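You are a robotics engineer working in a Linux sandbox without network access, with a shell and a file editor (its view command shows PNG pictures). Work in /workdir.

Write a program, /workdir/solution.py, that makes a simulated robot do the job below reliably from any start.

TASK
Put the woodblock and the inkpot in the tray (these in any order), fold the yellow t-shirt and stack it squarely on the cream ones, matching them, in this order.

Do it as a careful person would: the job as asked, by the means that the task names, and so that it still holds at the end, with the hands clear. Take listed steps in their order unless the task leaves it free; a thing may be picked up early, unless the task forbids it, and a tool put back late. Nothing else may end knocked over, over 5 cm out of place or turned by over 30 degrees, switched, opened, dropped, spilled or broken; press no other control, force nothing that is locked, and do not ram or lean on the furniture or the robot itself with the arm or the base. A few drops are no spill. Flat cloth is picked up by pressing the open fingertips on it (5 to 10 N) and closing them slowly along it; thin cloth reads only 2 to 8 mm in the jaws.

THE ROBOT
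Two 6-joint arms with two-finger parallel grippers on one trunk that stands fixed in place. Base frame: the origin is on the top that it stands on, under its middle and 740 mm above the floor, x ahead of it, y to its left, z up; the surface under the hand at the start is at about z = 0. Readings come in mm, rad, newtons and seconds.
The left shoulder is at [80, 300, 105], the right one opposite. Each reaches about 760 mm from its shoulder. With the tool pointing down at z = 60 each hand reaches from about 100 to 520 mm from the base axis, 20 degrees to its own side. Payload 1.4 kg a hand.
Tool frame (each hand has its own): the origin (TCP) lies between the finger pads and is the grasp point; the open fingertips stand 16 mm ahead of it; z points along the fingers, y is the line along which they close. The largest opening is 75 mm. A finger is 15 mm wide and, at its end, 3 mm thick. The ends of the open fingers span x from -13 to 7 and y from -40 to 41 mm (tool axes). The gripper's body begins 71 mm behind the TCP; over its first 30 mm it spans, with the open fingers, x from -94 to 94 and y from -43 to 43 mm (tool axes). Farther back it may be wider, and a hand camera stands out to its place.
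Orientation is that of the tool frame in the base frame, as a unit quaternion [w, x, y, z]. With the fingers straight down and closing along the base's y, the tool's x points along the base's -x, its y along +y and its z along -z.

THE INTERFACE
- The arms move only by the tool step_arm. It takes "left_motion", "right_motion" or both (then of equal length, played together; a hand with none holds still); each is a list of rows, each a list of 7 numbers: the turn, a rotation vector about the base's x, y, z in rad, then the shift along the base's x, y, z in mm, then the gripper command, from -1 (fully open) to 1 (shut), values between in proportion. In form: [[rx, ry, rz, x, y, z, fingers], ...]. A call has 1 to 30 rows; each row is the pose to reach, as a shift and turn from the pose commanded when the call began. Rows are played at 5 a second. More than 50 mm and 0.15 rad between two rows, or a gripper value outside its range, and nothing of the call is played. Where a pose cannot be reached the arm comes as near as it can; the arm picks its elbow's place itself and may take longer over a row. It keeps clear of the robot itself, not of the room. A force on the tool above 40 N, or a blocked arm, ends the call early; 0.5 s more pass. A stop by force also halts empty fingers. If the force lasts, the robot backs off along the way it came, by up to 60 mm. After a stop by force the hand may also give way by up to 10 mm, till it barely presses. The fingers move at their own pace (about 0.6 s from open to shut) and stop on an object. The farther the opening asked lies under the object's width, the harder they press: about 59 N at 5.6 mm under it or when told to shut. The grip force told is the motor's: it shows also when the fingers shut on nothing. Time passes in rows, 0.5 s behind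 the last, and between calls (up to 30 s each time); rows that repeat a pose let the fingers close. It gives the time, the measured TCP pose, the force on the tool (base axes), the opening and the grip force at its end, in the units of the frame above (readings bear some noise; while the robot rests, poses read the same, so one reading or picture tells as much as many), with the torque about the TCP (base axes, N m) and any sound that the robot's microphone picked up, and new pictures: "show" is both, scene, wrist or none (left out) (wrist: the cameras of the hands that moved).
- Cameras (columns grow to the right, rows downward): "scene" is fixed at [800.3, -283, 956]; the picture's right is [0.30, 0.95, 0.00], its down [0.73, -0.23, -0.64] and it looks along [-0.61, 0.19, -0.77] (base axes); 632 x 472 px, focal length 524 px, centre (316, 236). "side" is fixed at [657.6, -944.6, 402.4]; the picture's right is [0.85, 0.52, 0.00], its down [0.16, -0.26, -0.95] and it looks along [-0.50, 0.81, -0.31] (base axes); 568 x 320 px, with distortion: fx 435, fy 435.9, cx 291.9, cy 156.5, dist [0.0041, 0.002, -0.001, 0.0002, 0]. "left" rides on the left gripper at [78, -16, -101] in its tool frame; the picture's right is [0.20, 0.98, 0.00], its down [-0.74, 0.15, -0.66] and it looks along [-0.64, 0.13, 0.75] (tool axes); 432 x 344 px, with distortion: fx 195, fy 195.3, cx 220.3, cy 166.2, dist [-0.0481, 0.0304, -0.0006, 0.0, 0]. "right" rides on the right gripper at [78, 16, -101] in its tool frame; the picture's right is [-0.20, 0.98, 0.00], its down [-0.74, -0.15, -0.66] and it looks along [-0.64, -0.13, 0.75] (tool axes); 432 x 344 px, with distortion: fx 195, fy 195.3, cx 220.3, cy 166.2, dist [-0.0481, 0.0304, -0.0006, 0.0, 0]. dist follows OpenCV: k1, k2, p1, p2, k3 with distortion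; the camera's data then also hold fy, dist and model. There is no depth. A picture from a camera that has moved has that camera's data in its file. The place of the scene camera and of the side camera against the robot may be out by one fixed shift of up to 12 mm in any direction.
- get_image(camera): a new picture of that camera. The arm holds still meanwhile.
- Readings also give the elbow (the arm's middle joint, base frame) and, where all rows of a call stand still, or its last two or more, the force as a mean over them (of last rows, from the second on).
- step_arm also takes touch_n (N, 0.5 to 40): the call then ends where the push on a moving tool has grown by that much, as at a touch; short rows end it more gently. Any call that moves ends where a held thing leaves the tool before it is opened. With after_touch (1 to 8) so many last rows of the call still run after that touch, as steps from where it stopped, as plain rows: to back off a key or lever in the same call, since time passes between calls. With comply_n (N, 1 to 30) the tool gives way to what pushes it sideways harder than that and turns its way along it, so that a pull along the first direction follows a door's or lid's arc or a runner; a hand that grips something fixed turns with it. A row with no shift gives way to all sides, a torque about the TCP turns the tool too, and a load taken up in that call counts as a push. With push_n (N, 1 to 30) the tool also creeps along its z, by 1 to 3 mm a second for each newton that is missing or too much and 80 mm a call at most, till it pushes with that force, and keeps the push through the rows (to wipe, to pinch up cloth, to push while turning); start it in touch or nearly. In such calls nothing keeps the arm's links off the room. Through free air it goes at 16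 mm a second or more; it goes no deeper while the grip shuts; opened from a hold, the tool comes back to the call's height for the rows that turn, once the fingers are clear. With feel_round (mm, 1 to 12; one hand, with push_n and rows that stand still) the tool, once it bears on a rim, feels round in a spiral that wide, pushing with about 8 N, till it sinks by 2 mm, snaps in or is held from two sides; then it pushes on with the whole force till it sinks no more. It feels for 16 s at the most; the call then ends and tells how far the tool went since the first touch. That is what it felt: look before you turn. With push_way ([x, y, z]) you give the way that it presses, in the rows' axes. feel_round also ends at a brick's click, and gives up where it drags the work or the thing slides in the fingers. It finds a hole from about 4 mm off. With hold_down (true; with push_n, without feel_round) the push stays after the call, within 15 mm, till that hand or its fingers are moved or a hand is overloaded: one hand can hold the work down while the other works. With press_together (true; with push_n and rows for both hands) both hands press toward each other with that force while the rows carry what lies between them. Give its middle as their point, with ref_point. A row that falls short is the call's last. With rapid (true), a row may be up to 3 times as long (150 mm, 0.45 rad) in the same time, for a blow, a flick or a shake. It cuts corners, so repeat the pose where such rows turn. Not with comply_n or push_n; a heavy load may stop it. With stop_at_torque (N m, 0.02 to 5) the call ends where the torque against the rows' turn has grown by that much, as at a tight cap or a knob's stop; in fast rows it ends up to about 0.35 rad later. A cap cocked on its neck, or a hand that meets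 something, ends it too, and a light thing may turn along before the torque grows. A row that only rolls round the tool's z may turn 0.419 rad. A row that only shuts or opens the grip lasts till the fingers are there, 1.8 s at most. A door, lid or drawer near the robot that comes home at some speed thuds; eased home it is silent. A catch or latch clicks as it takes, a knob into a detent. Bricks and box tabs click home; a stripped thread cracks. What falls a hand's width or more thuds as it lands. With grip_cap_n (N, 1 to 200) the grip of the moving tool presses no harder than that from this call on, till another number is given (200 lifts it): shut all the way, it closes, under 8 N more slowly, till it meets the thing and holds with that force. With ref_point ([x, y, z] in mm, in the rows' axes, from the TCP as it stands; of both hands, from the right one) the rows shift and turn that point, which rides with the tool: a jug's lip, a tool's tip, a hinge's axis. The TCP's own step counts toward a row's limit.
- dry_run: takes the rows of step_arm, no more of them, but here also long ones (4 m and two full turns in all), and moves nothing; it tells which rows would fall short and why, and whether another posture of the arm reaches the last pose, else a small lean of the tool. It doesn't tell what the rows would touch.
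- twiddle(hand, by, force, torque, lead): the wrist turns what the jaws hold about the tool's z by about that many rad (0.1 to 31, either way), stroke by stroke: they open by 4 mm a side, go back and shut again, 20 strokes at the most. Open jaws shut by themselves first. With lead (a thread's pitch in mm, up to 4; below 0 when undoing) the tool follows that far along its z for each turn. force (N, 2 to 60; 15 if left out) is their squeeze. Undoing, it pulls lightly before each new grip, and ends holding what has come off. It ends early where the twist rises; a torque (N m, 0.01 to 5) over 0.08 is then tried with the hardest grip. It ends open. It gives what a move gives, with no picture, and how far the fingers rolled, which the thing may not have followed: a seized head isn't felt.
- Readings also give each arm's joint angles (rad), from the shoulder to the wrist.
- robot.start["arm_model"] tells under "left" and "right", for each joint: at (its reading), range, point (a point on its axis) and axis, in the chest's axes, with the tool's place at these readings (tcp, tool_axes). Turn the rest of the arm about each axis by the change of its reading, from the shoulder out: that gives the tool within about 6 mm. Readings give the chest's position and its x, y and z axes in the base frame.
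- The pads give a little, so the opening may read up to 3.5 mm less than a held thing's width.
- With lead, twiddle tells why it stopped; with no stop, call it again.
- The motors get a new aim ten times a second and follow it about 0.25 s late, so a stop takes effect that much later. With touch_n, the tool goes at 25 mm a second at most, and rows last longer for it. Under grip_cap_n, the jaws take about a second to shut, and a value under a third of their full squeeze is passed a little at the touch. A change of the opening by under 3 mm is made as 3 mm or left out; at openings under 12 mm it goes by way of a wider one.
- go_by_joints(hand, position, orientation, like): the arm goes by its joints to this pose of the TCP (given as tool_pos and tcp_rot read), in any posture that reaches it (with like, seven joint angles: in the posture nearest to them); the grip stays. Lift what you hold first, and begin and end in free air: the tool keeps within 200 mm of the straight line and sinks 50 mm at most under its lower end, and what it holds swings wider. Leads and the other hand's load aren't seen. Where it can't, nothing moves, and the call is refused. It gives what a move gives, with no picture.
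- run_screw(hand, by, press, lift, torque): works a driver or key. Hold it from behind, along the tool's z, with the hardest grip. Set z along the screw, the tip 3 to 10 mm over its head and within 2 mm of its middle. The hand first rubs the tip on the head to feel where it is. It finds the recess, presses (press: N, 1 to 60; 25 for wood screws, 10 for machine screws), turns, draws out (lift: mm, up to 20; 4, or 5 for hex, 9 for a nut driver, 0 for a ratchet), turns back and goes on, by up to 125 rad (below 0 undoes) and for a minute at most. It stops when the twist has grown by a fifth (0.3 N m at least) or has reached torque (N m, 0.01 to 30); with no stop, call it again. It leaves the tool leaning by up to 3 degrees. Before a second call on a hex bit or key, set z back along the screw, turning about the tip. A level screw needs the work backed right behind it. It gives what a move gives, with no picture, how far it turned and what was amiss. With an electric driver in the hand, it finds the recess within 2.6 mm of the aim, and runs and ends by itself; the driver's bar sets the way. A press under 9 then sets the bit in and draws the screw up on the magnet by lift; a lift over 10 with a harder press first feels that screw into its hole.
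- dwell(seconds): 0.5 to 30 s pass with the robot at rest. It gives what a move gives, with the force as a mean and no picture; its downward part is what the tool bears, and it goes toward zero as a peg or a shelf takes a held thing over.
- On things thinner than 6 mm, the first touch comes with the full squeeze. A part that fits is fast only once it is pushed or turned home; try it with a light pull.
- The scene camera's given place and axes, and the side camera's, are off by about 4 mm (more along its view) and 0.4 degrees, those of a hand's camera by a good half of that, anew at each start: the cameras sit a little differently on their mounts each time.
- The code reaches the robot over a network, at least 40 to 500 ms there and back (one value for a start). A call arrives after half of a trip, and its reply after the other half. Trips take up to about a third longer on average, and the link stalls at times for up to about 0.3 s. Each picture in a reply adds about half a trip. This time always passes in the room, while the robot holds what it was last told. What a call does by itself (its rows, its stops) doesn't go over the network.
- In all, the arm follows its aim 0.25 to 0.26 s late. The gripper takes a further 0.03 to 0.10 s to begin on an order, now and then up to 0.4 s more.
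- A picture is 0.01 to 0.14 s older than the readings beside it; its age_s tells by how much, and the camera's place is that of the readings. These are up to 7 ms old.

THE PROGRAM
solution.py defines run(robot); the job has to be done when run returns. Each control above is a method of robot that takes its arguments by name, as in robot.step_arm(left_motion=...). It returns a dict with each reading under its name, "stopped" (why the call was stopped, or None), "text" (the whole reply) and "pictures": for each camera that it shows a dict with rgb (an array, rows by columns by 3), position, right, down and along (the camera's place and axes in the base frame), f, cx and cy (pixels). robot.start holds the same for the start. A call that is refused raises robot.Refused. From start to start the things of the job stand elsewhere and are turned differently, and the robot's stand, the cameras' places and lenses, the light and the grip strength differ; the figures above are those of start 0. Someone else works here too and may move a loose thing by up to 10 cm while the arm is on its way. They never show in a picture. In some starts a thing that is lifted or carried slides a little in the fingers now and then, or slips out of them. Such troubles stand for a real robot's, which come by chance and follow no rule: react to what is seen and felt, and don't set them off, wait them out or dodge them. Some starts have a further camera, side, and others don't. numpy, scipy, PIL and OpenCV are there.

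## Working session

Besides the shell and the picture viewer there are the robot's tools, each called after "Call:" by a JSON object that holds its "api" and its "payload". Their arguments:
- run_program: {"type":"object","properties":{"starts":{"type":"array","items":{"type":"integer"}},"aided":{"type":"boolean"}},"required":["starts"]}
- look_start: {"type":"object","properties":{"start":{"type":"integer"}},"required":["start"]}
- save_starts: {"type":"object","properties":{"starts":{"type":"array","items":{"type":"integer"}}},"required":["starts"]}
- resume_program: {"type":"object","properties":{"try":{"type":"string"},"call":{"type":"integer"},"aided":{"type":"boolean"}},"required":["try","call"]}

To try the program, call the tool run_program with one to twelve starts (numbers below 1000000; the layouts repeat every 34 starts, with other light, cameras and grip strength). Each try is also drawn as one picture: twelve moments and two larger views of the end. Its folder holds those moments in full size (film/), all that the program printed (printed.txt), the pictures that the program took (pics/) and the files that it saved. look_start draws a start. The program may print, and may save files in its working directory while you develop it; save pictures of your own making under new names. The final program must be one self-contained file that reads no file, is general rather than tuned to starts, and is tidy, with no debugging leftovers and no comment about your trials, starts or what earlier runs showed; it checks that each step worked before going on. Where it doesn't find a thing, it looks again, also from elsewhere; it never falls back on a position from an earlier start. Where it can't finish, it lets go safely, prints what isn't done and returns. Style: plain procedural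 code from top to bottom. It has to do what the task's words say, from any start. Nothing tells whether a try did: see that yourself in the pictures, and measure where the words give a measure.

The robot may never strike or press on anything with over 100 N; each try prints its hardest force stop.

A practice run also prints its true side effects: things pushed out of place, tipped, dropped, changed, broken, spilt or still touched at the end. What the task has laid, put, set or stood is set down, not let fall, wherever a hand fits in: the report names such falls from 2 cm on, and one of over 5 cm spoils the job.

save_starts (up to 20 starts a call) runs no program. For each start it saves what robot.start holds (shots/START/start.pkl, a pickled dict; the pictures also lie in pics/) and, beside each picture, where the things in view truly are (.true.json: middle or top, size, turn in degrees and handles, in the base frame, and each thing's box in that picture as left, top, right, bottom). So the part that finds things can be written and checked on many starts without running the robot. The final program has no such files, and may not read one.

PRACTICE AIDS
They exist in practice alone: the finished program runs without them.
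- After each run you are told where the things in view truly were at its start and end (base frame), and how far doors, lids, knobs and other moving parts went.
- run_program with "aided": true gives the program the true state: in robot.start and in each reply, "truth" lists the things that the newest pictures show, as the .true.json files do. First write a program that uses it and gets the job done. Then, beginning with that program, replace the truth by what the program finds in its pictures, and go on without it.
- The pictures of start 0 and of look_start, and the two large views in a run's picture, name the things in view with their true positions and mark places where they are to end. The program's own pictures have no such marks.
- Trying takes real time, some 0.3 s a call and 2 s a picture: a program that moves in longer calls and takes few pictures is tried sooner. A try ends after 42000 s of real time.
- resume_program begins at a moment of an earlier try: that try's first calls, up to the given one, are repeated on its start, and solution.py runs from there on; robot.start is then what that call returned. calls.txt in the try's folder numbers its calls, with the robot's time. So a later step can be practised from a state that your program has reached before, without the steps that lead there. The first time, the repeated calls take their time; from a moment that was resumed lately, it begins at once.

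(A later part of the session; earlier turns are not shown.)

```bash
cd /workdir; cat src/a_arms.py src/c_hands.py
```

```text
from itertools import product

import cv2
import numpy as np
from scipy.spatial.transform import Rotation

# Lengths are in mm and angles in degrees, in the base frame.
HANDS = ("left", "right")
OTHER = {"left": "right", "right": "left"}
BASE = {"left": np.array([60.0, 300.0, 0.0]), "right": np.array([60.0, -300.0, 0.0])}
DOWN = np.diag([-1.0, 1.0, -1.0])
TIP = 16.0
UPPER_ARM, FOREARM, WRIST, KNEE = 264.0, 252.3, 74.1, 0.24
WRIST_TO_TIP = np.array([44.0, 0.0, 166.3 + TIP])
LIMITS = np.array([[-2.58, 2.58], [-1.536, 2.059], [0.035, 3.054],
                   [-1.536, 1.536], [-1.536, 1.536], [-2.059, 2.059]])
# Balls that cover a hand (tool axes, from the fingertips) and their radii; the arm's balls follow.
HAND_BALLS = np.array([[-3, 0, -18], [-24, 0, -56], [-20, -30, -98], [-20, 30, -98], [-68, -30, -98], [-68, 30, -98],
                       [-44, 0, -145], [-44, 0, -185], [80, 0, -120], [25, 0, -137]], float)
RADII = np.array([18, 34, 30, 30, 30, 30, 36, 42, 22, 16, 56, 44, 36, 36, 58, 66, 36, 36, 46], float)
LEANS, SWAYS = np.arange(-45.0, 106.0, 5.0), np.arange(-75.0, 76.0, 5.0)

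now = {}


class Trouble(Exception):
    """A step has failed in a way that trying again has not mended."""


# ---------------------------------------------------------------- geometry

def wrap(angle):
    return (angle + 180.0) % 360.0 - 180.0


def unit(heading):
    return np.array([np.cos(np.radians(heading)), np.sin(np.radians(heading))])


def heading_of(vector):
    return np.degrees(np.arctan2(vector[1], vector[0]))


def placed(frame, along, across):
    """The point so far along a frame's axis and so far to its left; a frame is (x, y, heading)."""
    return np.asarray(frame[:2]) + along * unit(frame[2]) + across * unit(frame[2] + 90)


def in_frame(frame, points):
    return (np.asarray(points)[..., :2] - frame[:2]) @ np.array([unit(frame[2]), unit(frame[2] + 90)]).T


def radial(hand, point):
    return heading_of(np.asarray(point[:2]) - BASE[hand][:2])


def attitude(yaw, lean, sway):
    """Tool axes. The fingers close along yaw + 90, lean toward yaw and sway toward yaw + 90."""
    lean, sway = np.broadcast_arrays(np.radians(lean), np.radians(sway))
    tilt = Rotation.from_rotvec(np.stack([sway, -lean, 0 * lean], -1).reshape(-1, 3)).as_matrix()
    turn = Rotation.from_rotvec([0, 0, np.radians(yaw)]).as_matrix()
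    return (turn @ tilt @ DOWN).reshape(lean.shape + (3, 3))


# ---------------------------------------------------------------- the arms

def tool_axes(hand):
    return Rotation.from_quat(np.roll(now[hand + "_tcp_rot"], -1)).as_matrix()


def tip_of(hand):
    return np.array(now[hand + "_tool_pos"]) + TIP * tool_axes(hand)[:, 2]


def attitude_of(hand):
    """Yaw, lean and sway of a hand as it stands."""
    axes = tool_axes(hand)
    pivot = np.cross([0, 0, -1], axes[:, 2])
    tilt = pivot * np.arccos(np.clip(-axes[2, 2], -1, 1)) / max(np.linalg.norm(pivot), 1e-9)
    yaw = heading_of(-Rotation.from_rotvec(-tilt).apply(axes[:, 0]))
    yaw = radial(hand, tip_of(hand)) + wrap(yaw - radial(hand, tip_of(hand)))
    return yaw, -np.degrees(tilt[:2] @ unit(yaw + 90)), np.degrees(tilt[:2] @ unit(yaw))


def arm_shape(hand, tip, axes):
    """For fingertips at tip with any number of attitudes: the strain of each, and the arm's balls."""
    wrist = tip - axes @ WRIST_TO_TIP - BASE[hand]
    swing = np.arctan2(wrist[..., 1], wrist[..., 0])
    c, s = np.cos(swing)[..., None], np.sin(swing)[..., None]
    ahead, aside = c * axes[..., 0, :] + s * axes[..., 1, :], c * axes[..., 1, :] - s * axes[..., 0, :]
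    pitch = np.arctan2(ahead[..., 2], axes[..., 2, 2])
    pitch = pitch + 2 * np.pi * (pitch < -1)
    r = np.hypot(wrist[..., 0], wrist[..., 1]) - 20 - WRIST * np.sin(pitch)
    z = wrist[..., 2] - 105 - WRIST * np.cos(pitch)
    span = np.hypot(r, z)
    bend = np.arccos(np.clip((span ** 2 - UPPER_ARM ** 2 - FOREARM ** 2) / (2 * UPPER_ARM * FOREARM), -1, 1))
    lift = np.arctan2(r, z) - np.arctan2(FOREARM * np.sin(bend), UPPER_ARM + FOREARM * np.cos(bend))
    joints = np.stack([swing, lift, bend + KNEE, pitch - lift - bend - KNEE, np.arcsin(np.clip(-aside[..., 2], -1, 1)),
                       np.arctan2(aside[..., 0], aside[..., 1])], -1)
    margin = np.minimum(joints - LIMITS[:, 0], LIMITS[:, 1] - joints).min(-1)
    elbow = UPPER_ARM * np.stack([np.sin(lift), np.cos(lift)], -1)
    knee = elbow - 55 * np.stack([np.cos(lift + bend + KNEE), -np.sin(lift + bend + KNEE)], -1)
    end = np.stack([r, z], -1)
    motor = end + np.stack([WRIST * np.sin(pitch) - 64 * np.cos(pitch), WRIST * np.cos(pitch) + 64 * np.sin(pitch)], -1)
    links = np.stack([motor, end, (2 * end + knee) / 3, (end + 2 * knee) / 3, knee, elbow, elbow * 0.68, elbow * 0.36,
                      elbow * 0], -2) + [20, 105]
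    links = np.stack([c * links[..., 0], s * links[..., 0], links[..., 1]], -1) + BASE[hand]
    balls = np.concatenate([tip + np.einsum("...ij,kj->...ki", axes, HAND_BALLS), links], -2)
    own = gap(balls[..., :10, :], RADII[:10], balls[..., -3:, :], RADII[-3:])
    pole = (np.hypot(balls[..., 0], balls[..., 1]) - RADII).min(-1) - 45
    floor = (balls[..., 2:, 2] - RADII[2:]).min(-1) - 45
    strain = (barrier(margin, 0.16, 0.03) + barrier(UPPER_ARM + FOREARM - span, 32, 6) + barrier(own, 45, 20)
              + barrier(pole, 20, 0) + barrier(floor, 15, -25) + barrier(np.hypot(wrist[..., 0], wrist[..., 1]), 100, 30))
    return strain, balls


def barrier(value, easy, hard):
    """A cost that is 0 from easy on, 1 at hard, and grows steeply beyond."""
    excess = np.maximum((easy - value) / (easy - hard), 0)
    return excess ** 2 + 10 * np.maximum(excess - 1, 0)


def gap(balls, radii, others, other_radii):
    square = ((balls ** 2).sum(-1)[..., None] + (others ** 2).sum(-1)[..., None, :]
              - 2 * balls @ np.swapaxes(others, -1, -2))
    return (np.sqrt(np.maximum(square, 0)) - radii[:, None] - other_radii).min((-1, -2))


def crowding(balls, others, room=0):
    return barrier(gap(balls, RADII, others, RADII) - room, 45, 12)


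def balls_of(hand):
    return arm_shape(hand, tip_of(hand), tool_axes(hand))[1]


def grip_options(hand, point, yaws, wish=0):
    """Level attitudes at a point for these (yaw, cost), the easiest first: (cost, yaw, lean, balls)."""
    leans = np.arange(-30.0, 46.0, 5.0)
    options = []
    for yaw, cost in yaws:
        costs = cost + ((leans - wish) / 50) ** 2 + ((yaw - radial(hand, point)) / 150) ** 2
        for rise in (35, 0):
            strain, balls = arm_shape(hand, np.add(point, [0, 0, rise]), attitude(yaw, leans, 0))
            costs = costs + strain
        options += zip(costs, [yaw] * len(leans), leans, balls)
    return sorted(options, key=lambda option: option[0])[:80]


def yaws_for(hand, point, closing, slack):
    """The yaws that close the fingers along this heading, or within slack of it, each with its cost."""
    return [(radial(hand, point) + wrap(closing - 90 + half_turn + off - radial(hand, point)), (off / 25) ** 2)
            for half_turn in (0, 180) for off in np.arange(-slack, slack + 1, 5)]


def best_grips(options):
    """Of each hand's options, those that are easiest together: their cost, the yaws and the leans."""
    lists = list(options.values())
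    total = np.array([option[0] for option in lists[0]])
    if len(lists) == 2:
        first, second = (np.array([option[3] for option in each]) for each in lists)
        total = total[:, None] + [option[0] for option in lists[1]] + crowding(first[:, None], second)
    picks = {hand: options[hand][k] for hand, k in zip(options, np.unravel_index(total.argmin(), total.shape))}
    return total.min(), {hand: picks[hand][1] for hand in picks}, {hand: picks[hand][2] for hand in picks}


def easiest_leans(costs, first):
    """The smooth sequence of (lean, sway) from first on that has the least sum of the rows' costs."""
    total = costs[0] + ((LEANS[:, None] - first[0]) ** 2 + (SWAYS - first[1]) ** 2) / 150
    total[(abs(LEANS[:, None] - first[0]) > 18) | (abs(SWAYS - first[1]) > 18)] += 1e4
    steps = np.arange(-3, 4)
    effort = (steps[:, None] ** 2 + steps ** 2).ravel() / 12
    choices = []
    for cost in costs[1:]:
        near = np.lib.stride_tricks.sliding_window_view(np.pad(total, 3, constant_values=1e9), (7, 7))
        near = near.reshape(total.shape + (49,)) + effort
        choices.append(near.argmin(-1))
        total = near.min(-1) + cost
    cells = [np.unravel_index(total.argmin(), total.shape)]
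    for choice in reversed(choices):
        i, j = cells[-1]
        cells.append((i + choice[i, j] // 7 - 3, j + choice[i, j] % 7 - 3))
    return cells[::-1]


def sample_ways(ways, speed):
    """Rows (x, y, z, yaw, opening) through the waypoints, equally many for each hand."""
    rows = {hand: [np.array([*tip_of(hand), attitude_of(hand)[0], now["opening"][hand]])] for hand in ways}
    for k in range(max(len(way) for way in ways.values())):
        goals = {}
        for hand, way in ways.items():
            goals[hand] = rows[hand][-1].copy()
            given = way[min(k, len(way) - 1)]
            goals[hand][:len(given)] = given
        count = max(max(np.linalg.norm(goals[hand][:3] - rows[hand][-1][:3]) / (speed / 5),
                        abs(goals[hand][3] - rows[hand][-1][3]) / 15, 1) for hand in ways)
        for hand in ways:
            rows[hand] += list(np.linspace(rows[hand][-1], goals[hand], int(np.ceil(count - 0.2)) + 1)[1:])
    return {hand: np.array(rows[hand][1:]) for hand in ways}


def plan(ways, speed, leans, room):
    """Rows (tip, axes, opening) for each hand, leant so as to reach and to keep clear of the other arm."""
    rows = sample_ways(ways, speed)
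    spare = max([np.ceil(max(abs(attitude_of(hand)[1] - lean), abs(attitude_of(hand)[2])) / 15) - len(rows[hand])
                 for hand, lean in leans.items()] + [0])
    axes, costs, balls, chosen = {}, {}, {}, {}
    for hand in ways:
        rows[hand] = np.vstack([rows[hand][:1]] * int(spare) + [rows[hand]])
        wish = ((LEANS[:, None] - leans.get(hand, 0)) ** 2 + SWAYS ** 2) / 90 ** 2
        axes[hand] = np.array([attitude(row[3], LEANS[:, None], SWAYS) for row in rows[hand]])
        strains, balls[hand] = zip(*[arm_shape(hand, row[:3], each) for row, each in zip(rows[hand], axes[hand])])
        costs[hand] = np.array(strains) + wish
        if len(ways) == 2 and not any(now["opening"].values()):
            # Fingers that tilt along the line between the hands twist the cloth that they carry.
            line = unit(heading_of(rows["left"][-1] - rows["right"][-1]))
            costs[hand] += (axes[hand][..., :2, 2] @ line / 0.7) ** 2
        if hand in leans:
            costs[hand][-1] += 1e3 * (wish > 1e-6)
    count = len(rows[hand])
    taken = {hand: [balls_of(hand)] * count for hand in HANDS if hand not in ways}
    for hand in list(ways) * len(ways):
        crowd = [crowding(mine, others, room) for mine, others in zip(balls[hand], taken.get(OTHER[hand], []))]
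        total = costs[hand] + (np.array(crowd) if crowd else 0)
        chosen[hand] = easiest_leans(total, attitude_of(hand)[1:])
        taken[hand] = [each[cell] for each, cell in zip(balls[hand], chosen[hand])]
        now.setdefault("strain", {})[hand] = [round(float(each[cell]), 1) for each, cell in zip(total, chosen[hand])]
    return {hand: [(row[:3], each[cell], row[4]) for row, each, cell in zip(rows[hand], axes[hand], chosen[hand])]
            for hand in ways}


def play(rows, **options):
    """Runs rows (tip, axes, opening) as shifts from where the hands stand."""
    count = len(next(iter(rows.values())))
    for first in range(0, count, 30):
        call = dict(options)
        if first + 30 < count:
            call.pop("show", None)
        for hand in rows:
            here, facing = np.array(now[hand + "_tool_pos"]), tool_axes(hand)
            motion = [[*Rotation.from_matrix(axes @ facing.T).as_rotvec(), *(tip - TIP * axes[:, 2] - here),
                       np.clip(1 - opening / 37.5, -1, 1)] for tip, axes, opening in rows[hand][first:first + 30]]
            call[hand + "_motion"] = np.array(motion).tolist()
            now["opening"][hand] = rows[hand][first:first + 30][-1][2]
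        if "push_n" not in call and "touch_n" not in call:
            call["rapid"] = True
        now.update({"pictures": {}} | now["robot"].step_arm(**call))
        if now["stopped"] or "out of reach" in now["text"]:
            return


def soften(rows):
    """The rows, with more put in wherever a turn between two of them would be too long for the arm."""
    last = {hand: (tip_of(hand), tool_axes(hand)) for hand in rows}
    result = {hand: [] for hand in rows}
    for step in zip(*rows.values()):
        turns = {hand: Rotation.from_matrix(row[1] @ last[hand][1].T).as_rotvec() for hand, row in zip(rows, step)}
        parts = 1 + int(max(np.linalg.norm(turn) for turn in turns.values()) / 0.44)
        for hand, (tip, axes, opening) in zip(rows, step):
            for share in np.arange(1, parts + 1) / parts:
                result[hand].append((last[hand][0] + share * (tip - last[hand][0]),
                                     Rotation.from_rotvec(share * turns[hand]).as_matrix() @ last[hand][1], opening))
            last[hand] = (tip, axes)
    return result


def move(ways, speed=350, leans=None, wait=0, **options):
    """Takes the fingertips through waypoints (x, y, z[, yaw[, opening]]); a hand in leans ends level with that lean."""
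    for room in (0, 20, 40):
        rows = soften(plan(ways, speed, leans or {}, room))
        play({hand: rows[hand] + rows[hand][-1:] * wait for hand in rows}, **options)
        if "meet the other arm" not in now["text"]:
            return
        # Empty hands part and begin again; with something held, the arms first tilt apart and then finish the move.
        if all(now["opening"].values()):
            play({hand: [(tip_of(hand) + [0, 60 * outward, 25], tool_axes(hand), now["opening"][hand])]
                  for hand, outward in zip(HANDS, (1, -1))})
        else:
            ways = {hand: [tip_of(hand)] * 2 + way[-1:] for hand, way in ways.items()}


# ---------------------------------------------------------------- moves of the hands

TRAVEL, HOVER = 140.0, 36.0


def here(hand):
    return np.array([*tip_of(hand), attitude_of(hand)[0]])


def holds(hand):
    return now["opening"][hand] == 0 and now[hand + "_grip_width"] > 0.5


def swing(hand, goal, yaw, opening):
    """Waypoints up to the height of travel and round the arm's base to goal."""
    start = here(hand)
    start[2] = max(start[2], TRAVEL)
    polar = [(np.linalg.norm(point[:2] - BASE[hand][:2]), radial(hand, point), point[2], roll - radial(hand, point))
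             for point, roll in ((start, start[3]), (np.asarray(goal), yaw))]
    return [start] + [(*(BASE[hand][:2] + r * unit(heading)), z, heading + roll, opening)
                      for r, heading, z, roll in np.linspace(*polar, 4)[1:]]


def hidden(balls, points):
    """Which of the points an arm hides from the scene camera."""
    rays = points - now["scene"]["position"]
    rays /= np.linalg.norm(rays, axis=1, keepdims=True)
    centres = balls - now["scene"]["position"]
    return ((centres ** 2).sum(1) - (rays @ centres.T) ** 2 < (RADII + 15) ** 2).any(1)


def parking(hand, points):
    """Waypoints to the nearest place where an arm hides least of these points."""
    options = []
    for heading in range(-105, 61, 15) if hand == "right" else range(-30, 61, 15):
        for reach in (220, 380) if heading <= 30 else (220,):
            tip = np.array([*(BASE[hand][:2] + reach * unit(heading)), 170])
            strain, balls = arm_shape(hand, tip, attitude(heading, 10, 0))
            cost = hidden(balls, points).mean() + np.linalg.norm(tip - tip_of(hand)) / 8000
            options.append((cost + strain / 10 + (abs(tip[1]) < 140), heading, *tip))
    _, heading, *tip = min(options)
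    return swing(hand, tip, heading, now["opening"][hand])


def clear_view(frame, length, width, z):
    """The scene camera's picture of a rectangle, taken with the arms out of the way; of two if one will not do."""
    points = at_height([placed(frame, a * length, b * width) for a in np.linspace(-0.5, 0.5, 9)
                        for b in np.linspace(-0.5, 0.5, 9)], z)
    views = []
    while len(views) < 2 and len(points) > 4:
        move({hand: parking(hand, points) for hand in HANDS}, 600, show="scene")
        views.append(look("scene"))
        points = points[hidden(balls_of("left"), points) | hidden(balls_of("right"), points)]
    first, last = views[0], views[-1]
    return first | {key: np.where(first["free"], first[key], last[key]) for key in ("warm", "golden", "bright", "free")}


def let_go(hands, opening=30):
    """Opens the fingers and draws them back and up; a tilted hand rises so that its lower finger does not dig in."""
    rows = {}
    for hand in hands:
        tip, axes, width = tip_of(hand), tool_axes(hand), now[hand + "_grip_width"]
        lift = (opening - width) / 2 * abs(axes[2, 1])
        rows[hand] = [(tip - back * axes[:, 2] + [0, 0, rise + lift], axes, width + share * (opening - width))
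                      for back, rise, share in ((0, 0, 0.6), (0, 0, 1), (12, 3, 1), (25, 20, 1))]
    play(rows, show="wrist")


def giving_way(ways):
    """The ways, and one for the other hand: if it holds cloth, it stays and may tilt; else it steps aside if near."""
    for hand, outward in zip(HANDS, (1, -1)):
        if hand not in ways and holds(hand):
            return ways | {hand: [tip_of(hand)]}
        if hand not in ways:
            edge = max(outward * point[1] for point in ways[OTHER[hand]]) + 260
            if outward * tip_of(hand)[1] < edge:
                return ways | {hand: swing(hand, (290, outward * max(edge + 30, 300), 170), 0, now["opening"][hand])}
    return ways


def hover(points, yaws, z, opening, **wishes):
    """Brings open hands just over their points, each with the easiest of its yaws; returns their leans."""
    _, yaws, leans = best_grips({hand: grip_options(hand, (*points[hand], z), yaws[hand], wishes.get(hand, 0))
                                 for hand in points})
    ways = {hand: swing(hand, (*point, 110 + z / 2), yaws[hand], opening) + [(*point, z + HOVER, yaws[hand], opening)]
            for hand, point in points.items()}
    move(giving_way(ways), 500, leans, wait=1, show="wrist")
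    return leans


def pinch(points, z, leans, opening, widths, force, nudges):
    """Presses the open fingertips on the cloth and shuts them.

    A hand that holds less or more than widths tries again, shifted by the first or the second of its nudges.
    """
    for tries_left in (2, 1, 0):
        aims = {}
        for hand, point in points.items():
            # A leaning hand slides forward as it presses.
            aim = point - leans[hand] / 4 * unit(here(hand)[3])
            aims[hand] = [(*aim, max(tip_of(hand)[2], z + 25), here(hand)[3], opening), (*aim, z + 7)]
        move(giving_way(aims), 100, {hand: leans[hand] for hand in points}, show="wrist")
        play({hand: [(tip_of(hand), tool_axes(hand), share * opening) for share in (1, 1, 1, 0.6, 0.25, 0)]
              for hand in points}, push_n=force, push_way=[0, 0, -1], show="wrist")
        if now["stopped"]:
            play({hand: [(tip_of(hand), tool_axes(hand), 0)] for hand in points})
        held = {hand: now[hand + "_grip_width"] for hand in points}
        now.setdefault("notes", []).append(("held", held))
        points = {hand: point + nudges[hand][int(held[hand] > widths[1])] for hand, point in points.items()
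                  if held[hand] < 1.1 or tries_left and not widths[0] <= held[hand] <= widths[1]}
        if not points:
            return
        let_go(points, opening)
        force = 10
    raise Trouble("the fingers do not get hold of the shirt")


def carry(ways, speed, **options):
    """Moves hands that hold the shirt, and makes sure that they still do."""
    move(ways, speed, **options)
    if not all(holds(hand) or now["opening"][hand] > 0 for hand in ways):
        raise Trouble("the shirt has slipped out of the fingers")


def upright(hand, waypoint):
    """The lean with which a hand can end level at a waypoint; none where that would strain the arm."""
    cost, _, leans = best_grips({hand: grip_options(hand, waypoint[:3], [(waypoint[3], 0)])})
    return leans if cost < 1.5 else {}


def together(frame, places, yaws, path):
    """Waypoints for hands at their places in a frame, as that is taken through (along, across, height)."""
    return {hand: [(*placed(frame, along + a, across + b), z, yaws[hand]) for a, b, z in path]
            for hand, (along, across) in places.items()}
```

```bash
cd /workdir; cat src/b_eyes.py
```

```text
# ---------------------------------------------------------------- seeing

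CELL = 2.0
CORNER = np.array([0.0, -840.0])
GRID = np.stack(np.meshgrid(np.arange(0, 680, CELL), np.arange(-840, 760, CELL), indexing="ij"), -1)
SQUARE = np.array([[-0.5, -0.5], [0.5, -0.5], [0.5, 0.5], [-0.5, 0.5]])
PILE_TOP, PILE_LENGTH, PILE_WIDTH, BOARD_WIDTH, TRAY_FLOOR = 48.0, 229.0, 189.0, 220.0, 10.0
PILE_OUTLINE = np.array([[-98, -55], [-86, -89], [103, -80], [108, 0], [103, 80], [-86, 89], [-98, 55]], float)
# Each rigid thing's outline in its own frame, and the heights of its foot and its top.
SHAPES = {"tray": (SQUARE * [85, 180], 6.0, 28.0),
          "pile": (PILE_OUTLINE, PILE_TOP, PILE_TOP),
          "pile's corner": (PILE_OUTLINE, 10.0, PILE_TOP),
          "inkpot": (21 * unit(np.arange(0, 360, 20)).T, 0.0, 40.0),
          "woodblock": (SQUARE * [48, 36], 0.0, 20.0)}
# The shirt's upper edge: how far it lies below the neck's points, at these distances from its middle.
EDGE_ACROSS, EDGE_BELOW = [0, 25, 40, 54, 67, 100, 140], [13, 12, 8, 0, 10, 29, 45]


def project(camera, points):
    """Pixels of points, and their depths."""
    rays = np.asarray(points, float) - camera["position"]
    depth = rays @ camera["along"]
    x, y = (rays @ camera[axis] / np.maximum(depth, 1.0) for axis in ("right", "down"))
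    x, y = np.clip(x, -3, 3), np.clip(y, -3, 3)
    if camera.get("dist") is not None:
        k1, k2, p1, p2, k3 = camera["dist"]
        r = np.minimum(x * x + y * y, 3.0)
        scale = 1 + r * (k1 + r * (k2 + r * k3))
        x, y = (x * scale + 2 * p1 * x * y + p2 * (r + 2 * x * x), y * scale + p1 * (r + 2 * y * y) + 2 * p2 * x * y)
    pixels = np.stack([camera["f"] * x + camera["cx"], camera.get("fy", camera["f"]) * y + camera["cy"]], -1)
    return pixels, depth


def at_height(points, z):
    points = np.asarray(points, float)
    return np.concatenate([points, np.broadcast_to(z, points.shape[:-1])[..., None]], -1)


def from_above(camera, image, z, grid=GRID):
    """An image of the camera's, drawn onto a level grid at height z; 0 where the camera does not look."""
    pixels, depth = project(camera, at_height(grid, z))
    pixels = np.where(depth[..., None] > 1, pixels, -9).astype(np.float32)
    return cv2.remap(image.astype(np.float32), pixels[..., 0], pixels[..., 1], cv2.INTER_LINEAR)


def read_map(image, points):
    """The values of a map at points on the table."""
    cells = ((np.asarray(points) - CORNER) / CELL).astype(np.float32)
    flat = cells.reshape(-1, 2)
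    flat = np.pad(flat, ((0, -len(flat) % 256), (0, 0))).reshape(-1, 256, 2)
    values = cv2.remap(image.astype(np.float32), flat[..., 1], flat[..., 0], cv2.INTER_LINEAR)
    return values.ravel()[:cells.size // 2].reshape(cells.shape[:-1])


def pixels_in(camera, points):
    """The pixels that the hull of these points covers."""
    hull = cv2.convexHull(project(camera, points)[0].astype(np.int32))
    return cv2.fillConvexPoly(np.zeros(camera["rgb"].shape[:2], np.uint8), hull, 1)


def shadow_of(camera, balls, margin):
    """The pixels that these balls of an arm cover."""
    mask = np.zeros(camera["rgb"].shape[:2], np.uint8)
    pixels, depths = project(camera, balls)
    for pixel, depth, radius in zip(pixels, depths, RADII):
        if depth > radius:
            cv2.circle(mask, tuple(pixel.astype(int)), int(camera["f"] * (radius + margin) / depth), 1, -1)
    return mask > 0


def own_fingers(camera, hand):
    """The pixels of a hand's camera that show the hand itself."""
    half = now[hand + "_grip_width"] / 2
    parts = [[(x, side * (half + y), z) for x, y, z in
              ((6, -1, 1), (6, 5, 1), (-13, -1, 1), (-13, 5, 1), (-80, -1, -80), (-80, 27, -80),
               (-2, -1, -80), (-2, 27, -75), (-2, 25, -62))] for side in (-1, 1)]
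    parts.append([(x, y, z) for x in (-4, -90) for y in (-58, 58) for z in (-84, -150)])
    mask = np.max([pixels_in(camera, tip_of(hand) + np.array(part) @ tool_axes(hand).T) for part in parts], 0)
    return cv2.dilate(mask, np.ones((7, 7), np.uint8)) > 0


def hues(camera):
    """A picture's colours as logarithms: red over green, green over blue, and green."""
    red, green, blue = np.moveaxis(np.log(cv2.GaussianBlur(camera["rgb"].astype(np.float32), (0, 0), 0.7) + 4), 2, 0)
    return np.stack([red - green, green - blue, green], -1)


def table_hues(camera):
    """The colour of the bare table in this camera, against which all other colours are judged."""
    samples = from_above(camera, hues(camera), 0.0, GRID[50:235:3, 210:720:3]).reshape(-1, 3)
    return np.median(samples[(abs(samples[:, :2] - [-0.03, 0.12]).max(1) < 0.2) & (samples[:, 2] > 4.3)], 0)


def look(name):
    """The newest picture of a camera, with its colours and the pixels that the arms leave free."""
    pictures = now.get("pictures") or {}
    camera = dict(pictures[name] if name in pictures else now["robot"].get_image(camera=name)["pictures"][name])
    camera["position"] = camera["position"] + now["scene shift"] * (name == "scene")
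    camera["warm"], camera["golden"], camera["bright"] = np.moveaxis(hues(camera) - now["table"][name], 2, 0)
    covered = [own_fingers(camera, hand) if hand == name else shadow_of(camera, balls_of(hand), 12) for hand in HANDS]
    camera["free"] = ~(covered[0] | covered[1])
    return camera


def likeness(camera, name):
    """+1 where a picture has this thing's colour, -1 where it has another, 0 where something is in the way."""
    warm, golden, bright = camera["warm"], camera["golden"], camera["bright"]
    margins = {"tray": (-golden - 0.24, -warm - 0.05),
               "pile": ((bright - 0.25) / 2, 0.11 - golden),
               "pile's corner": (2 * (warm - 0.02), 0.16 - golden, golden + 0.16),
               "inkpot": (golden / 2 - warm - 0.12, golden + 0.06, -warm - 0.06),
               "woodblock": ((warm + golden - 0.18) / 2, warm + 0.08, golden - warm + 0.09),
               "shirt": (golden - 0.37, golden - 1.3 * warm - 0.14)}[name]
    score = np.clip(np.min(margins, 0) / 0.06, -1, 1)
    if name == "woodblock":
        # The board's edge and the pile's side have much the same colour as the block.
        edge = [(*placed(now["tray"], along, across), z) for along in (-56, 316) for across, z in ((85, 6), (116, 6), (90, 45))]
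        score = np.where(pixels_in(camera, edge), np.minimum(score, 0), score)
    cover = {"tray": "inkpot", "pile": "shirt"}.get(name)
    clear = camera["free"] & (likeness(camera, cover) <= 0) if cover else camera["free"]
    return np.where(clear, score, np.maximum(score, 0) * (name != "pile"))


def fit_shape(camera, score, name, guess, lift):
    """The frame near guess in which a thing's silhouette best covers its colour, and the goodness of that fit."""
    outline, foot, top = SHAPES[name]
    size = np.linalg.norm(outline, axis=1).max()
    cell = size / 70
    steps = np.arange(-130, 131) * cell
    seen = from_above(camera, score, top + lift, guess[:2] + np.stack(np.meshgrid(steps, steps, indexing="ij"), -1))
    eye = np.asarray(camera["position"])
    shrink = (eye[2] - top - lift) / (eye[2] - foot - lift)

    def masks(frame):
        corners = np.array([placed(frame, *corner) for corner in outline])
        for points in (corners, np.vstack([corners, eye[:2] + shrink * (corners - eye[:2])])):
            cells = np.round(16 * ((points - guess[:2])[:, ::-1] / cell + 130)).astype(np.int32)
            yield cv2.fillConvexPoly(np.zeros(seen.shape, np.uint8), cv2.convexHull(cells), 1, shift=4)

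    on_top, on_sides = np.minimum(seen, 0) * 0.7, np.maximum(seen, 0.3 * seen)

    def cover(frame):
        return sum(cv2.mean(values, mask)[0] * cv2.countNonZero(mask)
                   for values, mask in zip((on_top, on_sides), masks(frame)))

    turns = {"woodblock": range(0, 180, 30), "tray": (-20, 0, 20), "pile": (-20, 0, 20)}.get(name, [0])
    frames = [np.add(guess, [0, 0, turn]) for turn in turns]
    moves = np.vstack([np.zeros(3), np.eye(3), -np.eye(3)]) * [1, 1, 70 / size * (name not in ("inkpot", "pile's corner"))]
    for step in np.repeat([8, 4, 2, 1], 5) * cell:
        frames = [max(frame + step * moves, key=cover) for frame in frames]
        frames = sorted(frames, key=cover)[-1 if step < 5 * cell else 0:]
    face, whole = masks(frames[-1])
    ring = cv2.dilate(whole, np.ones((41, 41))) - cv2.dilate(whole, np.ones((11, 11)))
    return frames[-1], cv2.mean(np.maximum(seen, 0), face)[0] - 2 * cv2.mean(np.maximum(seen, 0), ring)[0]


def find(name, camera, near=(330, 200), within=560, lift=0.0, misses=()):
    """The frame of a rigid thing that this picture shows near a place, or None; misses were tried in vain."""
    outline, _, top = SHAPES[name]
    score = likeness(camera, name)
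    seen = np.maximum(from_above(camera, score, top + lift), 0)
    width = np.ptp(outline, axis=0).mean() / CELL
    response = cv2.blur(seen, (int(width),) * 2) - cv2.blur(seen, (int(2.5 * width),) * 2)
    response[np.linalg.norm(GRID - near[:2], axis=-1) > within] = 0
    fits = [(None, 0.35 if name == "tray" else 0.55)]
    for _ in range(3):
        peak = np.unravel_index(response.argmax(), response.shape)
        if response[peak] > 0.2:
            frame, goodness = fit_shape(camera, score, name, np.append(GRID[peak], 0), lift)
            fits.append((frame, goodness - 0.2 * sum(np.linalg.norm(frame[:2] - miss[:2]) < 40 for miss in misses)))
        response[np.linalg.norm(GRID - GRID[peak], axis=-1) < 1.2 * width * CELL] = 0
    now.setdefault("fits", []).append((name, [round(fit[1], 2) for fit in fits[1:]]))
    return max(fits, key=lambda fit: fit[1])[0]


def pile_beside(hand, pile):
    """The pile's frame as told by its corner next to a hand's fingertips, where the hand's tilt matters least."""
    camera = look(hand)
    near = pixels_in(camera, at_height(tip_of(hand)[:2] + 70 * unit(np.arange(0, 360, 10)).T, PILE_TOP)) * camera["free"]
    return fit_shape(camera, likeness(camera, "pile's corner") * near, "pile's corner", pile, 0)[0]


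def shirt_map(camera, z):
    """The yellow shirt from above: +1 on it (its print too), -1 beside it, 0 where that is not seen."""
    steep = np.linalg.norm(GRID - camera["position"][:2], axis=-1) < 2.2 * (camera["position"][2] - z)
    seen = from_above(camera, likeness(camera, "shirt"), z) * steep
    yellow = cv2.morphologyEx((seen > 0.1).astype(np.uint8), cv2.MORPH_OPEN, np.ones((3, 3)))
    # The shirt is the largest yellow patch, with those that only a finger or an arm parts from it.
    covered = from_above(camera, ~camera["free"], z) * cv2.dilate(yellow, np.ones((31, 31))) > 0
    labels = cv2.connectedComponents(cv2.dilate(yellow | covered, np.ones((3, 3))))[1] * yellow
    patch = yellow * (labels == np.bincount(labels.ravel(), yellow.ravel()).argmax()) * (yellow.sum() > 150)
    cv2.drawContours(patch, cv2.findContours(patch, cv2.RETR_EXTERNAL, cv2.CHAIN_APPROX_NONE)[0], -1, 1, -1)
    core, near = cv2.erode(patch, np.ones((3, 3))) > 0, cv2.dilate(patch, np.ones((5, 5))) > 0
    return np.where(core, 1, np.where(near, seen, -abs(seen))).astype(np.float32)


def distance_to_edge(shirt):
    """Signed distance to the shirt's edge, positive outside."""
    inside = (shirt > 0).astype(np.uint8)
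    outward, inward = (np.minimum(cv2.distanceTransform(mask, cv2.DIST_L2, 5), 99) for mask in (1 - inside, inside))
    return CELL * (outward - inward + inside - 0.5)


def find_collar(shirt, guess, doubt, span, buried):
    """The misfit and the frame of the shirt's upper edge (between the neck's points, down the body) near a guess.

    span is the stretch of that edge to look at; buried is the misfit of a piece that has more cloth beyond it.
    """
    across = np.linspace(*span, 45)
    line = np.stack([np.interp(abs(across), EDGE_ACROSS, EDGE_BELOW), across], -1)
    weights = np.interp(abs(across), [70, 132], [1, 0.5])
    # The back of the neck may lie lower than it does on a flat shirt.
    leeway = np.interp(abs(across), [20, 50], [0.3, 1])
    distance = distance_to_edge(shirt)

    def misfit(frames):
        along = unit(frames[:, 2]).T[:, None]
        points = frames[:, None, :2] + line[:, :1] * along + line[:, 1:] * along[..., ::-1] * [-1, 1]
        beyond, outside = read_map(shirt, points - 9 * along), read_map(distance, points)
        errors = np.where(abs(beyond) < 0.05, 3, np.minimum(np.maximum(-outside, outside * leeway), 9))
        return np.where(beyond > 0.5, buried, errors) @ weights / weights.sum()

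    steps = np.stack(np.meshgrid(*[np.linspace(-1, 1, 25)] * 3), -1).reshape(-1, 3)
    frames = guess + steps * doubt
    for spread in (0.12, 0.02):
        costs = misfit(frames) + 0.6 * (((frames - guess) / doubt) ** 2).sum(1)
        frames = frames[costs.argmin()] + steps[::7] * spread * doubt
    return misfit(frames).min(), frames[misfit(frames).argmin()]


def edge_along(shirt, start, heading, length):
    """How far from start, going along heading, the shirt is first seen; nan where its edge is hidden."""
    steps = np.arange(0.0, length)
    values = read_map(shirt, start + steps[:, None] * unit(heading))
    first = np.argmax(values > 0.1)
    return steps[first] - 0.5 if first > 4 and values[first - 4] < -0.3 else np.nan


def end_of(shirt, heading, radius, near=None):
    """The middle of the cloth within radius of the shirt's farthest point along heading, or None."""
    points = GRID[shirt > 0]
    if near is not None:
        points = points[np.linalg.norm(points - near[:2], axis=1) < 70]
    if len(points) < 100:
        return None
    tip = points[np.argsort(points @ unit(heading))[-6:]].mean(0)
    return points[np.linalg.norm(points - tip, axis=1) < radius].mean(0)


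def inside_edge(shirt, point, inward, inset, doubt):
    """The point so far inside the shirt's edge, on the line through a point near it; that point if no edge is seen."""
    depth = edge_along(shirt, point - (inset + doubt + 5) * unit(inward), inward, 2 * doubt + 5)
    return point if np.isnan(depth) else point + (depth - doubt - 5) * unit(inward)
```

```bash
cd /workdir; cat src/d_things.py src/e_shirt.py
```

```text
# ---------------------------------------------------------------- the things that go in the tray

GRIP_HEIGHT = {"inkpot": 15.0, "woodblock": 5.0}
LIFT = {"inkpot": 54.0, "woodblock": 49.0}
# The open fingers' outline (tool axes, from their tips) about as high up as the pile's top.
FINGER_OUTLINE = np.array([[x, y, -42] for x in (7, -48) for y in (-56, 0, 56)], float)


def locate(name, frame, length, width, misses=()):
    """Finds a thing in or near a rectangle: with the scene camera, else with the left hand's from several places."""
    found = find(name, clear_view(frame, length, width, 20), misses=misses)
    for y in frame[1] + np.array([0, -150, 150]):
        if found is None:
            spot = (330, np.clip(y, -50, 600), 230)
            move({"left": swing("left", spot, radial("left", spot), 75)}, 500, wait=1, show="wrist")
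            found = find(name, look("left"), tip_of("left"), 330)
    if found is None:
        raise Trouble(f"the {name} is nowhere to be seen")
    return found


def grip_for(name, frame, pile):
    """The easiest yaw and lean for the left hand to take a thing with, clear of the pile; a block rather the narrow way."""
    if name == "inkpot":
        yaws = [(radial("left", frame) + roll, 0) for roll in range(-105, 106, 15)]
    else:
        yaws = yaws_for("left", frame, frame[2] + 90, 0) + [(yaw, 0.6) for yaw, _ in yaws_for("left", frame, frame[2], 0)]
    options = []
    for each in yaws:
        for cost, yaw, lean, _ in grip_options("left", (*frame[:2], GRIP_HEIGHT[name]), [each]):
            outline = in_frame(pile, frame[:2] + FINGER_OUTLINE @ attitude(yaw, lean, 0)[:2].T)
            room = (abs(outline) - [PILE_LENGTH / 2, PILE_WIDTH / 2]).max(1).min()
            options.append((cost + barrier(room, 15, 0), yaw, lean))
    return min(options)[1:]


def pick_up(name, frame, pile):
    """Closes in on a thing under the left hand's camera and grips it. Tells whether it holds it."""
    yaw, lean = grip_for(name, frame, pile)
    way, height = swing("left", (*frame[:2], TRAVEL), yaw, 75), 62.0
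    aside = {"right": swing("right", (280, -330, 170), 0, 75)} if tip_of("right")[1] > -280 else {}
    for _ in range(6):
        move(aside | {"left": way + [(*frame[:2], height, yaw)]}, 500, {"left": lean}, wait=1, show="wrist")
        aside = {}
        seen = find(name, look("left"), tip_of("left"), 130)
        if seen is None:
            return False
        askew = 0 if name == "inkpot" else wrap(2 * (seen[2] - frame[2])) / 2
        steady = np.linalg.norm(seen[:2] - frame[:2]) < (25 if height > 30 else 10) and abs(askew) < 12
        if steady and height < 30:
            play({"left": [(tip_of("left"), tool_axes("left"), 0)] * 2}, grip_cap_n=40)
            return 28 < now["left_grip_width"] < 54
        frame = seen
        if steady:
            yaw += askew
            way, height = [(*frame[:2], 55, yaw)], GRIP_HEIGHT[name]
        else:
            yaw, lean = grip_for(name, frame, pile)
            way, height = [(*tip_of("left")[:2], 75), (*frame[:2], 75, yaw)], 62.0
    return False


def set_down(name, across, pile):
    """Carries what the left hand holds low over the table, and sets it in the tray so far from its middle."""
    start, held_lean, tray = tip_of("left"), attitude_of("left")[1], now["tray"]
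    corner = placed(tray, 15, max(140, in_frame(tray, placed(pile, -PILE_LENGTH / 2, PILE_WIDTH / 2))[1] + 56))
    low = start[2] + (25 if in_frame(tray, start)[1] > 130 else LIFT[name])
    way = [(*start[:2], low - 12), (*start[:2], low), (*(corner + 0.25 * (start[:2] - corner)), low)]
    for tries_left in (2, 1, 0):
        slot = placed(tray, 0, across)
        options = grip_options("left", (*slot, start[2] + 30), yaws_for("left", slot, tray[2] + 90, 10))
        _, yaw, lean, _ = min(options, key=lambda option: option[0] + ((option[2] - held_lean) / 25) ** 2)
        high = start[2] + LIFT[name] + 24 * abs(np.sin(np.radians(lean - held_lean)))
        way += [(*corner, high, yaw)] if way else []
        move({"left": way + [(*slot, high, yaw)]}, 160, {"left": lean}, wait=1, show="wrist")
        if "left the tool" in now["text"] or now["left_grip_width"] < 28:
            break
        seen = find("tray", look("left"), tip_of("left"), 160)
        if seen is None:
            move({"left": [(*corner, high), (*start[:2], low), start]}, 160, {"left": held_lean}, wait=1)
            break
        steady, way = np.linalg.norm(seen[:2] - tray[:2]) < 35, []
        tray = now["tray"] = seen
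        if steady or not tries_left:
            slot = placed(tray, 0, across)
            move({"left": [(*slot, high), (*slot, high - LIFT[name] + TRAY_FLOOR)]}, 80, {"left": lean}, wait=1, show="wrist")
            break
    let_go(["left"], max(now["left_grip_width"], 36) + 13)


def stow(name, across, pile):
    """Puts a thing in the tray, so far from its middle. Returns how far from there it is seen to lie."""
    misses = []
    frame = find(name, now["overview"])
    for _ in range(7):
        if frame is None:
            frame = locate(name, np.array([*placed(pile, -40, 200), pile[2]]), 380, 340, misses)
        if (abs(in_frame(now["tray"], frame)) < [24, 72]).all():
            return in_frame(now["tray"], frame)[1]
        if pick_up(name, frame, pile):
            set_down(name, across, pile)
            frame = find(name, look("left"), placed(now["tray"], 0, across), 35, TRAY_FLOOR)
        else:
            misses += [frame] if now["opening"]["left"] else []
            let_go(["left"], 75)
            frame = None
        if frame is None:
            now["tray"] = locate("tray", now["tray"], 140, 240)
    raise Trouble(f"the {name} could not be put in the tray")


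# ---------------------------------------------------------------- the shirt

# From the shirt's middle: where its shoulders are held (and how far inside its edge), and the lines of the side folds.
SHOULDERS, INSET, FOLD_LINE = {"left": 111.0, "right": -128.0}, 5.0, 87.0
# The halved shirt: its length, how far from its ends the hands take it, and how far to the pile's right it lies.
LENGTH, FROM_END, SHIFT = 228.0, {"left": 27.0, "right": 79.0}, 42.0
SPEED, JAWS = 200, 60.0
END, FAR, TOUCH, TWIST = 68, 109, 37, 16
P = dict(late=45, aside=35)


def see_shirt(frame, length, width, z):
    """A map of the shirt, which is expected within this rectangle."""
    now["overview"] = clear_view(frame, length, width, z)
    shirt = shirt_map(now["overview"], z)
    if not (shirt > 0).any():
        raise Trouble("the shirt is nowhere to be seen")
    return shirt


def find_cuff(pile):
    """The end of the sleeve that lies toward the left arm."""
    heap = GRID[shirt_map(now["overview"], 20) > 0]
    middle = heap.mean(0) if len(heap) > 1000 else (260, pile[1] - 560)
    return end_of(see_shirt((*middle, 0), 300, 340, 3), 108, 32)


def take_cuff(pile):
    """Pinches the middle of that sleeve's cuff with the right hand. Returns where."""
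    for _ in range(3):
        expected = find_cuff(pile)
        yaw = min(15, radial("right", expected) + 80)
        leans = hover({"right": expected}, {"right": [(yaw, 0)]}, 0, 34)
        corner = end_of(shirt_map(look("right"), 3), 108, 32, expected)
        if corner is not None and np.linalg.norm(corner - expected) < 45:
            cuff = corner + 20 * unit(205)
            pinch({"right": cuff}, 0, leans, 34, (1.5, 9), 8, {"right": [-8 * unit(108)] * 2})
            return cuff
    raise Trouble("the sleeve is not to be seen")


def drag_out(pile):
    """Drags the heap by its sleeve till it lies beside the pile, which draws the collar and the shoulders out."""
    cuff, yaw = take_cuff(pile), here("right")[3]
    end = np.array([372, max(min(placed(pile, -70, -62)[1], max(cuff[1] + 290, -40)), cuff[1] + 220)])
    # A heap near the robot is first drawn outward, so that the right hand finds room at its shoulder.
    outward = max(270 - cuff[0], 0)
    first = cuff + 60 * unit(95 if cuff[0] > 230 or cuff[1] > -300 else 50)
    second = (335 + 0.85 * outward, max(first[1] + 30, end[1] - 178 - 0.3 * outward))
    # The sleeve stays taut as it comes down, so that its cuff does not fall on the shoulder.
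    low = 16 + np.clip(in_frame(pile, end)[1] + 180, 0, PILE_TOP)
    spots = [(*first, 190), (*second, 145), (*(end - 80 * unit(58)), 128), (*(end - 28 * unit(58)), low + 40), (*end, low)]
    # On its way the hand turns as far as its wrist allows, which takes the twist out of the sleeve.
    way = [(*cuff, 190, yaw)] + [(*spot, min(radial("right", spot) + 108, yaw + 170)) for spot in spots]
    aside = [here("left"), here("left"), (290, max(end[1] + 270, 220), 170, 0)]
    carry({"right": way, "left": aside}, 250, leans=upright("right", way[-1]))
    let_go(["right"], 40)
    now["collar"] = np.array([*(end - [150, 170]), -14]), 0.0


def shoulder_point(collar, across):
    """A point just inside the shirt's upper edge, so far from its middle, and the heading from the edge inward."""
    inward = collar[2] - np.sign(across) * 25
    return placed(collar, np.interp(abs(across), EDGE_ACROSS, EDGE_BELOW), across) + INSET * unit(inward), inward


def aim_at_shoulder(hand, collar, across, z):
    """Where to pinch a shoulder, as the hand that hovers over it sees it."""
    shirt = shirt_map(look(hand), z + 4 + z / 6) * (np.linalg.norm(GRID - tip_of(hand)[:2], axis=-1) < 125)
    misfit, closer = find_collar(shirt, collar, np.array([17, 17, 5]), (-125, 125), 4.5)
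    now.setdefault("notes", []).append(("collar2", misfit, in_frame(collar, closer)))
    return inside_edge(shirt, *shoulder_point(closer, across), INSET, 20)


def take_shoulders(target):
    """Pinches both shoulders, with yaws that also serve for laying the shirt down at target."""
    place, z = now["collar"]
    shirt = see_shirt((*placed(place, 70, 0), place[2]), 240, 460, z + 4)
    misfit, collar = find_collar(shirt, place, np.array([55, 55, 25]), (-128, 128), 12)
    now.setdefault("notes", []).append(("collar1", misfit, collar, place))
    if misfit > 6:
        raise Trouble("the collar is not to be seen")
    now["collar"] = collar, z
    points, yaws, nudges = {}, {}, {}
    for hand, across in SHOULDERS.items():
        points[hand], inward = shoulder_point(collar, across)
        end = (*placed(target, *in_frame(collar, points[hand])), PILE_TOP)
        yaws[hand] = [(yaw, cost + grip_options(hand, end, [(yaw + target[2] - collar[2], 0)])[0][0])
                      for yaw, cost in yaws_for(hand, points[hand], inward + 10 * (hand == "left"), 25)]
        to_neck = unit(heading_of(collar[:2] - points[hand]))
        nudges[hand] = (5 * to_neck + 7 * unit(inward), 8 * to_neck - 4 * unit(inward))
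    leans = hover(points, yaws, z, 60)
    points = {hand: aim_at_shoulder(hand, collar, across, z) for hand, across in SHOULDERS.items()}
    pinch(points, z, leans, 28, (1.1, 3.6), 8, nudges)


def halve(target):
    """Hangs the shirt from its shoulders and lays it down, its collar at target and its lower half under its chest."""
    line = tip_of("left") - tip_of("right")
    places = {hand: shoulder_point((0, 0, 0), across)[0] for hand, across in SHOULDERS.items()}
    between = places["left"] - places["right"]
    taut = (np.linalg.norm(line[:2]) - np.linalg.norm(between)) / 2 + 2
    ways = {}
    for hand, outward, late in (("left", 1, 0), ("right", -1, P["late"])):
        below, across = places[hand] + [0, outward * taut]
        yaw = here(hand)[3] + target[2] + heading_of(between) - heading_of(line)
        # The hem hangs narrower than it is and touches down late beside the pile; both are made up for by a slant.
        first = max(10 - late, reach(target - [0, 0, 90], hand, -across - P["aside"], 225))
        path = [(first, P["aside"], 495 - below), (first, P["aside"], 440 - below)]
        path += [(max(along - slant * late, first + 45), aside * P["aside"], height - below) for along, height, slant, aside in
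                 ((70, 420, 1, 1), (170, 370, 1, 0.7), (258, 307, 1, 0.2), (266, 228, 0.3, 0), (256, 217, 0.3, 0))]
        path += [(below + 18, 0, 28), (below, 0, 8)]
        path = [(*placed(target, along, across + aside), PILE_TOP + height, yaw) for along, aside, height in path]
        ways[hand] = [tip_of(hand) + [0, 0, 90], (370, tip_of(hand)[1], 440), (340, path[0][1], path[0][2])] + path
    leans = best_grips({hand: grip_options(hand, ways[hand][-2][:3], [(ways[hand][-2][3], 0)]) for hand in HANDS})[2]
    carry({hand: ways[hand][:4] for hand in HANDS}, 300, wait=3, show="scene")
    carry({hand: ways[hand][4:-3] for hand in HANDS}, SPEED, wait=1, show="scene")
    carry({hand: ways[hand][-3:-1] for hand in HANDS}, SPEED, leans=leans)
    carry({hand: ways[hand][-1:] for hand in HANDS}, 100, leans=leans, show="scene")
    heading = heading_of(tip_of("left") - tip_of("right")) - heading_of(between)
    collar = np.mean([placed((*tip_of(hand)[:2], heading), *-places[hand]) for hand in HANDS], 0)
    now["collar"] = np.array([*collar, heading]), PILE_TOP
    let_go(HANDS, 34)


def take_side():
    """Pinches the halved shirt through all its layers on the line of its left fold. Returns the frame of its middle."""
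    collar, z = now["collar"]
    shirt = see_shirt((*placed(collar, LENGTH / 2, 0), collar[2]), 280, 360, z + 10)
    lengths = [300 - edge_along(shirt, placed(collar, 300, across), collar[2] + 180, 160) for across in (0, 60, 90)]
    length = np.nanmedian(lengths + [LENGTH])
    now.setdefault("notes", []).append(("lengths", [300 - edge_along(shirt, placed(collar, 300, across), collar[2] + 180, 160) for across in (-90, -45, 0, 45, 90)], collar))
    ends = []
    for hand, end, inward, inset, least in (("left", length, -1, 27, 3.0), ("right", 0, 1, 52, 3.8)):
        point = placed(collar, end + inward * FROM_END[hand], FOLD_LINE + now["aside"][hand])
        leans = hover({hand: point}, {hand: yaws_for(hand, point, collar[2] + 90, 15)}, z, JAWS, right=18)
        closer = inside_edge(shirt_map(look(hand), z + 10), point, collar[2] + 90 - 90 * inward, inset, 22)
        now.setdefault("notes", []).append(("aim", hand, in_frame(collar, point), in_frame(collar, closer)))
        point += 0.8 * (closer - point)
        pinch({hand: point}, z, leans, JAWS, (least, JAWS), 10, {hand: [12 * inward * unit(collar[2])] * 2})
        ends.append(in_frame(collar, point)[0] - inward * FROM_END[hand])
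    return np.array([*placed(collar, np.mean(ends), 0), collar[2]])


def fold_sides(middle, pile):
    """Hangs the halved shirt from the line of its left fold and lays it on the pile, both sides under its middle."""
    yaws = {hand: here(hand)[3] + pile[2] - middle[2] for hand in HANDS}
    held = {hand: in_frame(middle, tip_of(hand)) for hand in HANDS}
    ways = together(middle, held, yaws, [(0, -20, PILE_TOP + 100), (0, -50, PILE_TOP + 300)])
    for hand, taut, late in (("left", 5, TWIST), ("right", -5, 0)):
        # The end without the sleeve touches down later, so its hand stays behind the other.
        for across, height in ((TOUCH + 20 + late, 372), (TOUCH + late, 295), (late / 2 - FAR, 162),
                               (late / 2 + 5 - FAR, 154), (END - 10, 28), (END, 12)):
            spot = placed(pile, held[hand][0] + taut, across + now["aside"][hand])
            ways[hand].append((*spot, PILE_TOP + height, yaws[hand]))
    # The right hand ends upright; the left one makes room.
    leans = upright("right", ways["right"][-1])
    carry({hand: ways[hand][:3] for hand in HANDS}, 250, wait=5, show="scene")
    carry({hand: ways[hand][3:5] for hand in HANDS}, SPEED, wait=1, show="scene")
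    carry({hand: ways[hand][5:7] for hand in HANDS}, SPEED, leans=leans)
    carry({hand: ways[hand][7:] for hand in HANDS}, 100, leans=leans)
    now["collar"] = np.array([*placed(pile, -LENGTH / 2, 0), pile[2]]), PILE_TOP
    let_go(HANDS, 24)


def reach(frame, hand, along, radius):
    """How far to the left of a frame's axis, so far along it, a hand is at this radius from its arm's base."""
    base = in_frame(frame, BASE[hand])
    return base[1] + np.sqrt(max(radius ** 2 - (along - base[0]) ** 2, 0))


def pat(pile):
    """Presses the loops of the folds flat, all round the stack."""
    spots = [placed(pile, *spot) for spot in ((-50, 68), (20, 68), (84, 68), (84, 0), (84, -68), (20, -68), (-50, -68))]
    for hand in HANDS:
        mine = [spot for spot in spots if (hand == "left") == (np.linalg.norm(spot - BASE["left"][:2]) < 530)]
        if mine:
            hover({hand: mine[0]}, {hand: [(radial(hand, mine[0]), 0)]}, PILE_TOP + 30, 30)
            move({hand: [(*spot, PILE_TOP + height, radial(hand, spot)) for spot in mine for height in (66, 8, 8, 8, 66, 66)]}, 350)


def flaws(pile):
    """What the scene camera shows to be wrong with the folded shirt's outline, in words; empty if it is neat."""
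    shirt = np.minimum(see_shirt(pile, 330, 300, PILE_TOP + 6), shirt_map(now["overview"], PILE_TOP + 20))
    points = in_frame(pile, GRID[shirt > 0])
    if len(points) < 2000:
        return ["it is not on the pile"]
    low, high = np.percentile(points, [0.1, 99.9], axis=0)
    size = np.array([PILE_LENGTH, PILE_WIDTH])
    fill = len(points) * CELL ** 2 / np.prod(high - low)
    now.setdefault("notes", []).append(("outline", low, high, fill * 100))
    checks = {"its size is not that of the pile": abs(high - low - size).max() > 28,
              "its edges are not those of the pile": max(abs(low + size / 2).max(), abs(high - size / 2).max()) > 27,
              "it is not square": fill < 0.78}
    return [words for words, wrong in checks.items() if wrong]


def put_down(pile):
    """Lowers whatever the hands still hold onto what lies below, and lets go."""
    hands = [hand for hand in HANDS if now["opening"][hand] == 0]
    if hands:
        on_board = any(abs(in_frame(pile, tip_of(hand))[1]) < 130 for hand in hands)
        move({hand: [(*tip_of(hand)[:2], min(tip_of(hand)[2], 15 + PILE_TOP * on_board))] for hand in hands}, 150)
        let_go(hands, 60)


def sight_pile(pile):
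    """Each hand looks at the pile's corner where it will lay the shirt. Returns how far the scene camera is out."""
    errors = {}
    for hand, along in (("left", 80), ("right", -60)):
        point = placed(pile, along, END)
        yaws = yaws_for(hand, point, pile[2] + 90, 15)
        if grip_options(hand, (*point, PILE_TOP + 18), yaws)[0][0] < 2:
            hover({hand: point}, {hand: yaws}, PILE_TOP - 18, 75)
            error = in_frame(pile, pile_beside(hand, pile))
            now.setdefault("notes", []).append(("sight", hand, error, pile))
            errors |= {hand: error} if np.linalg.norm(error) < 42 else {}
    mean = 0.9 * np.mean(list(errors.values()) or [[0, 0]], 0)
    now["aside"] = {hand: 0.9 * errors[hand][1] - mean[1] if hand in errors else 0.0 for hand in HANDS}
    now["scene shift"] = np.append(placed(pile, *mean) - pile[:2], 0)
    return now["scene shift"]
```

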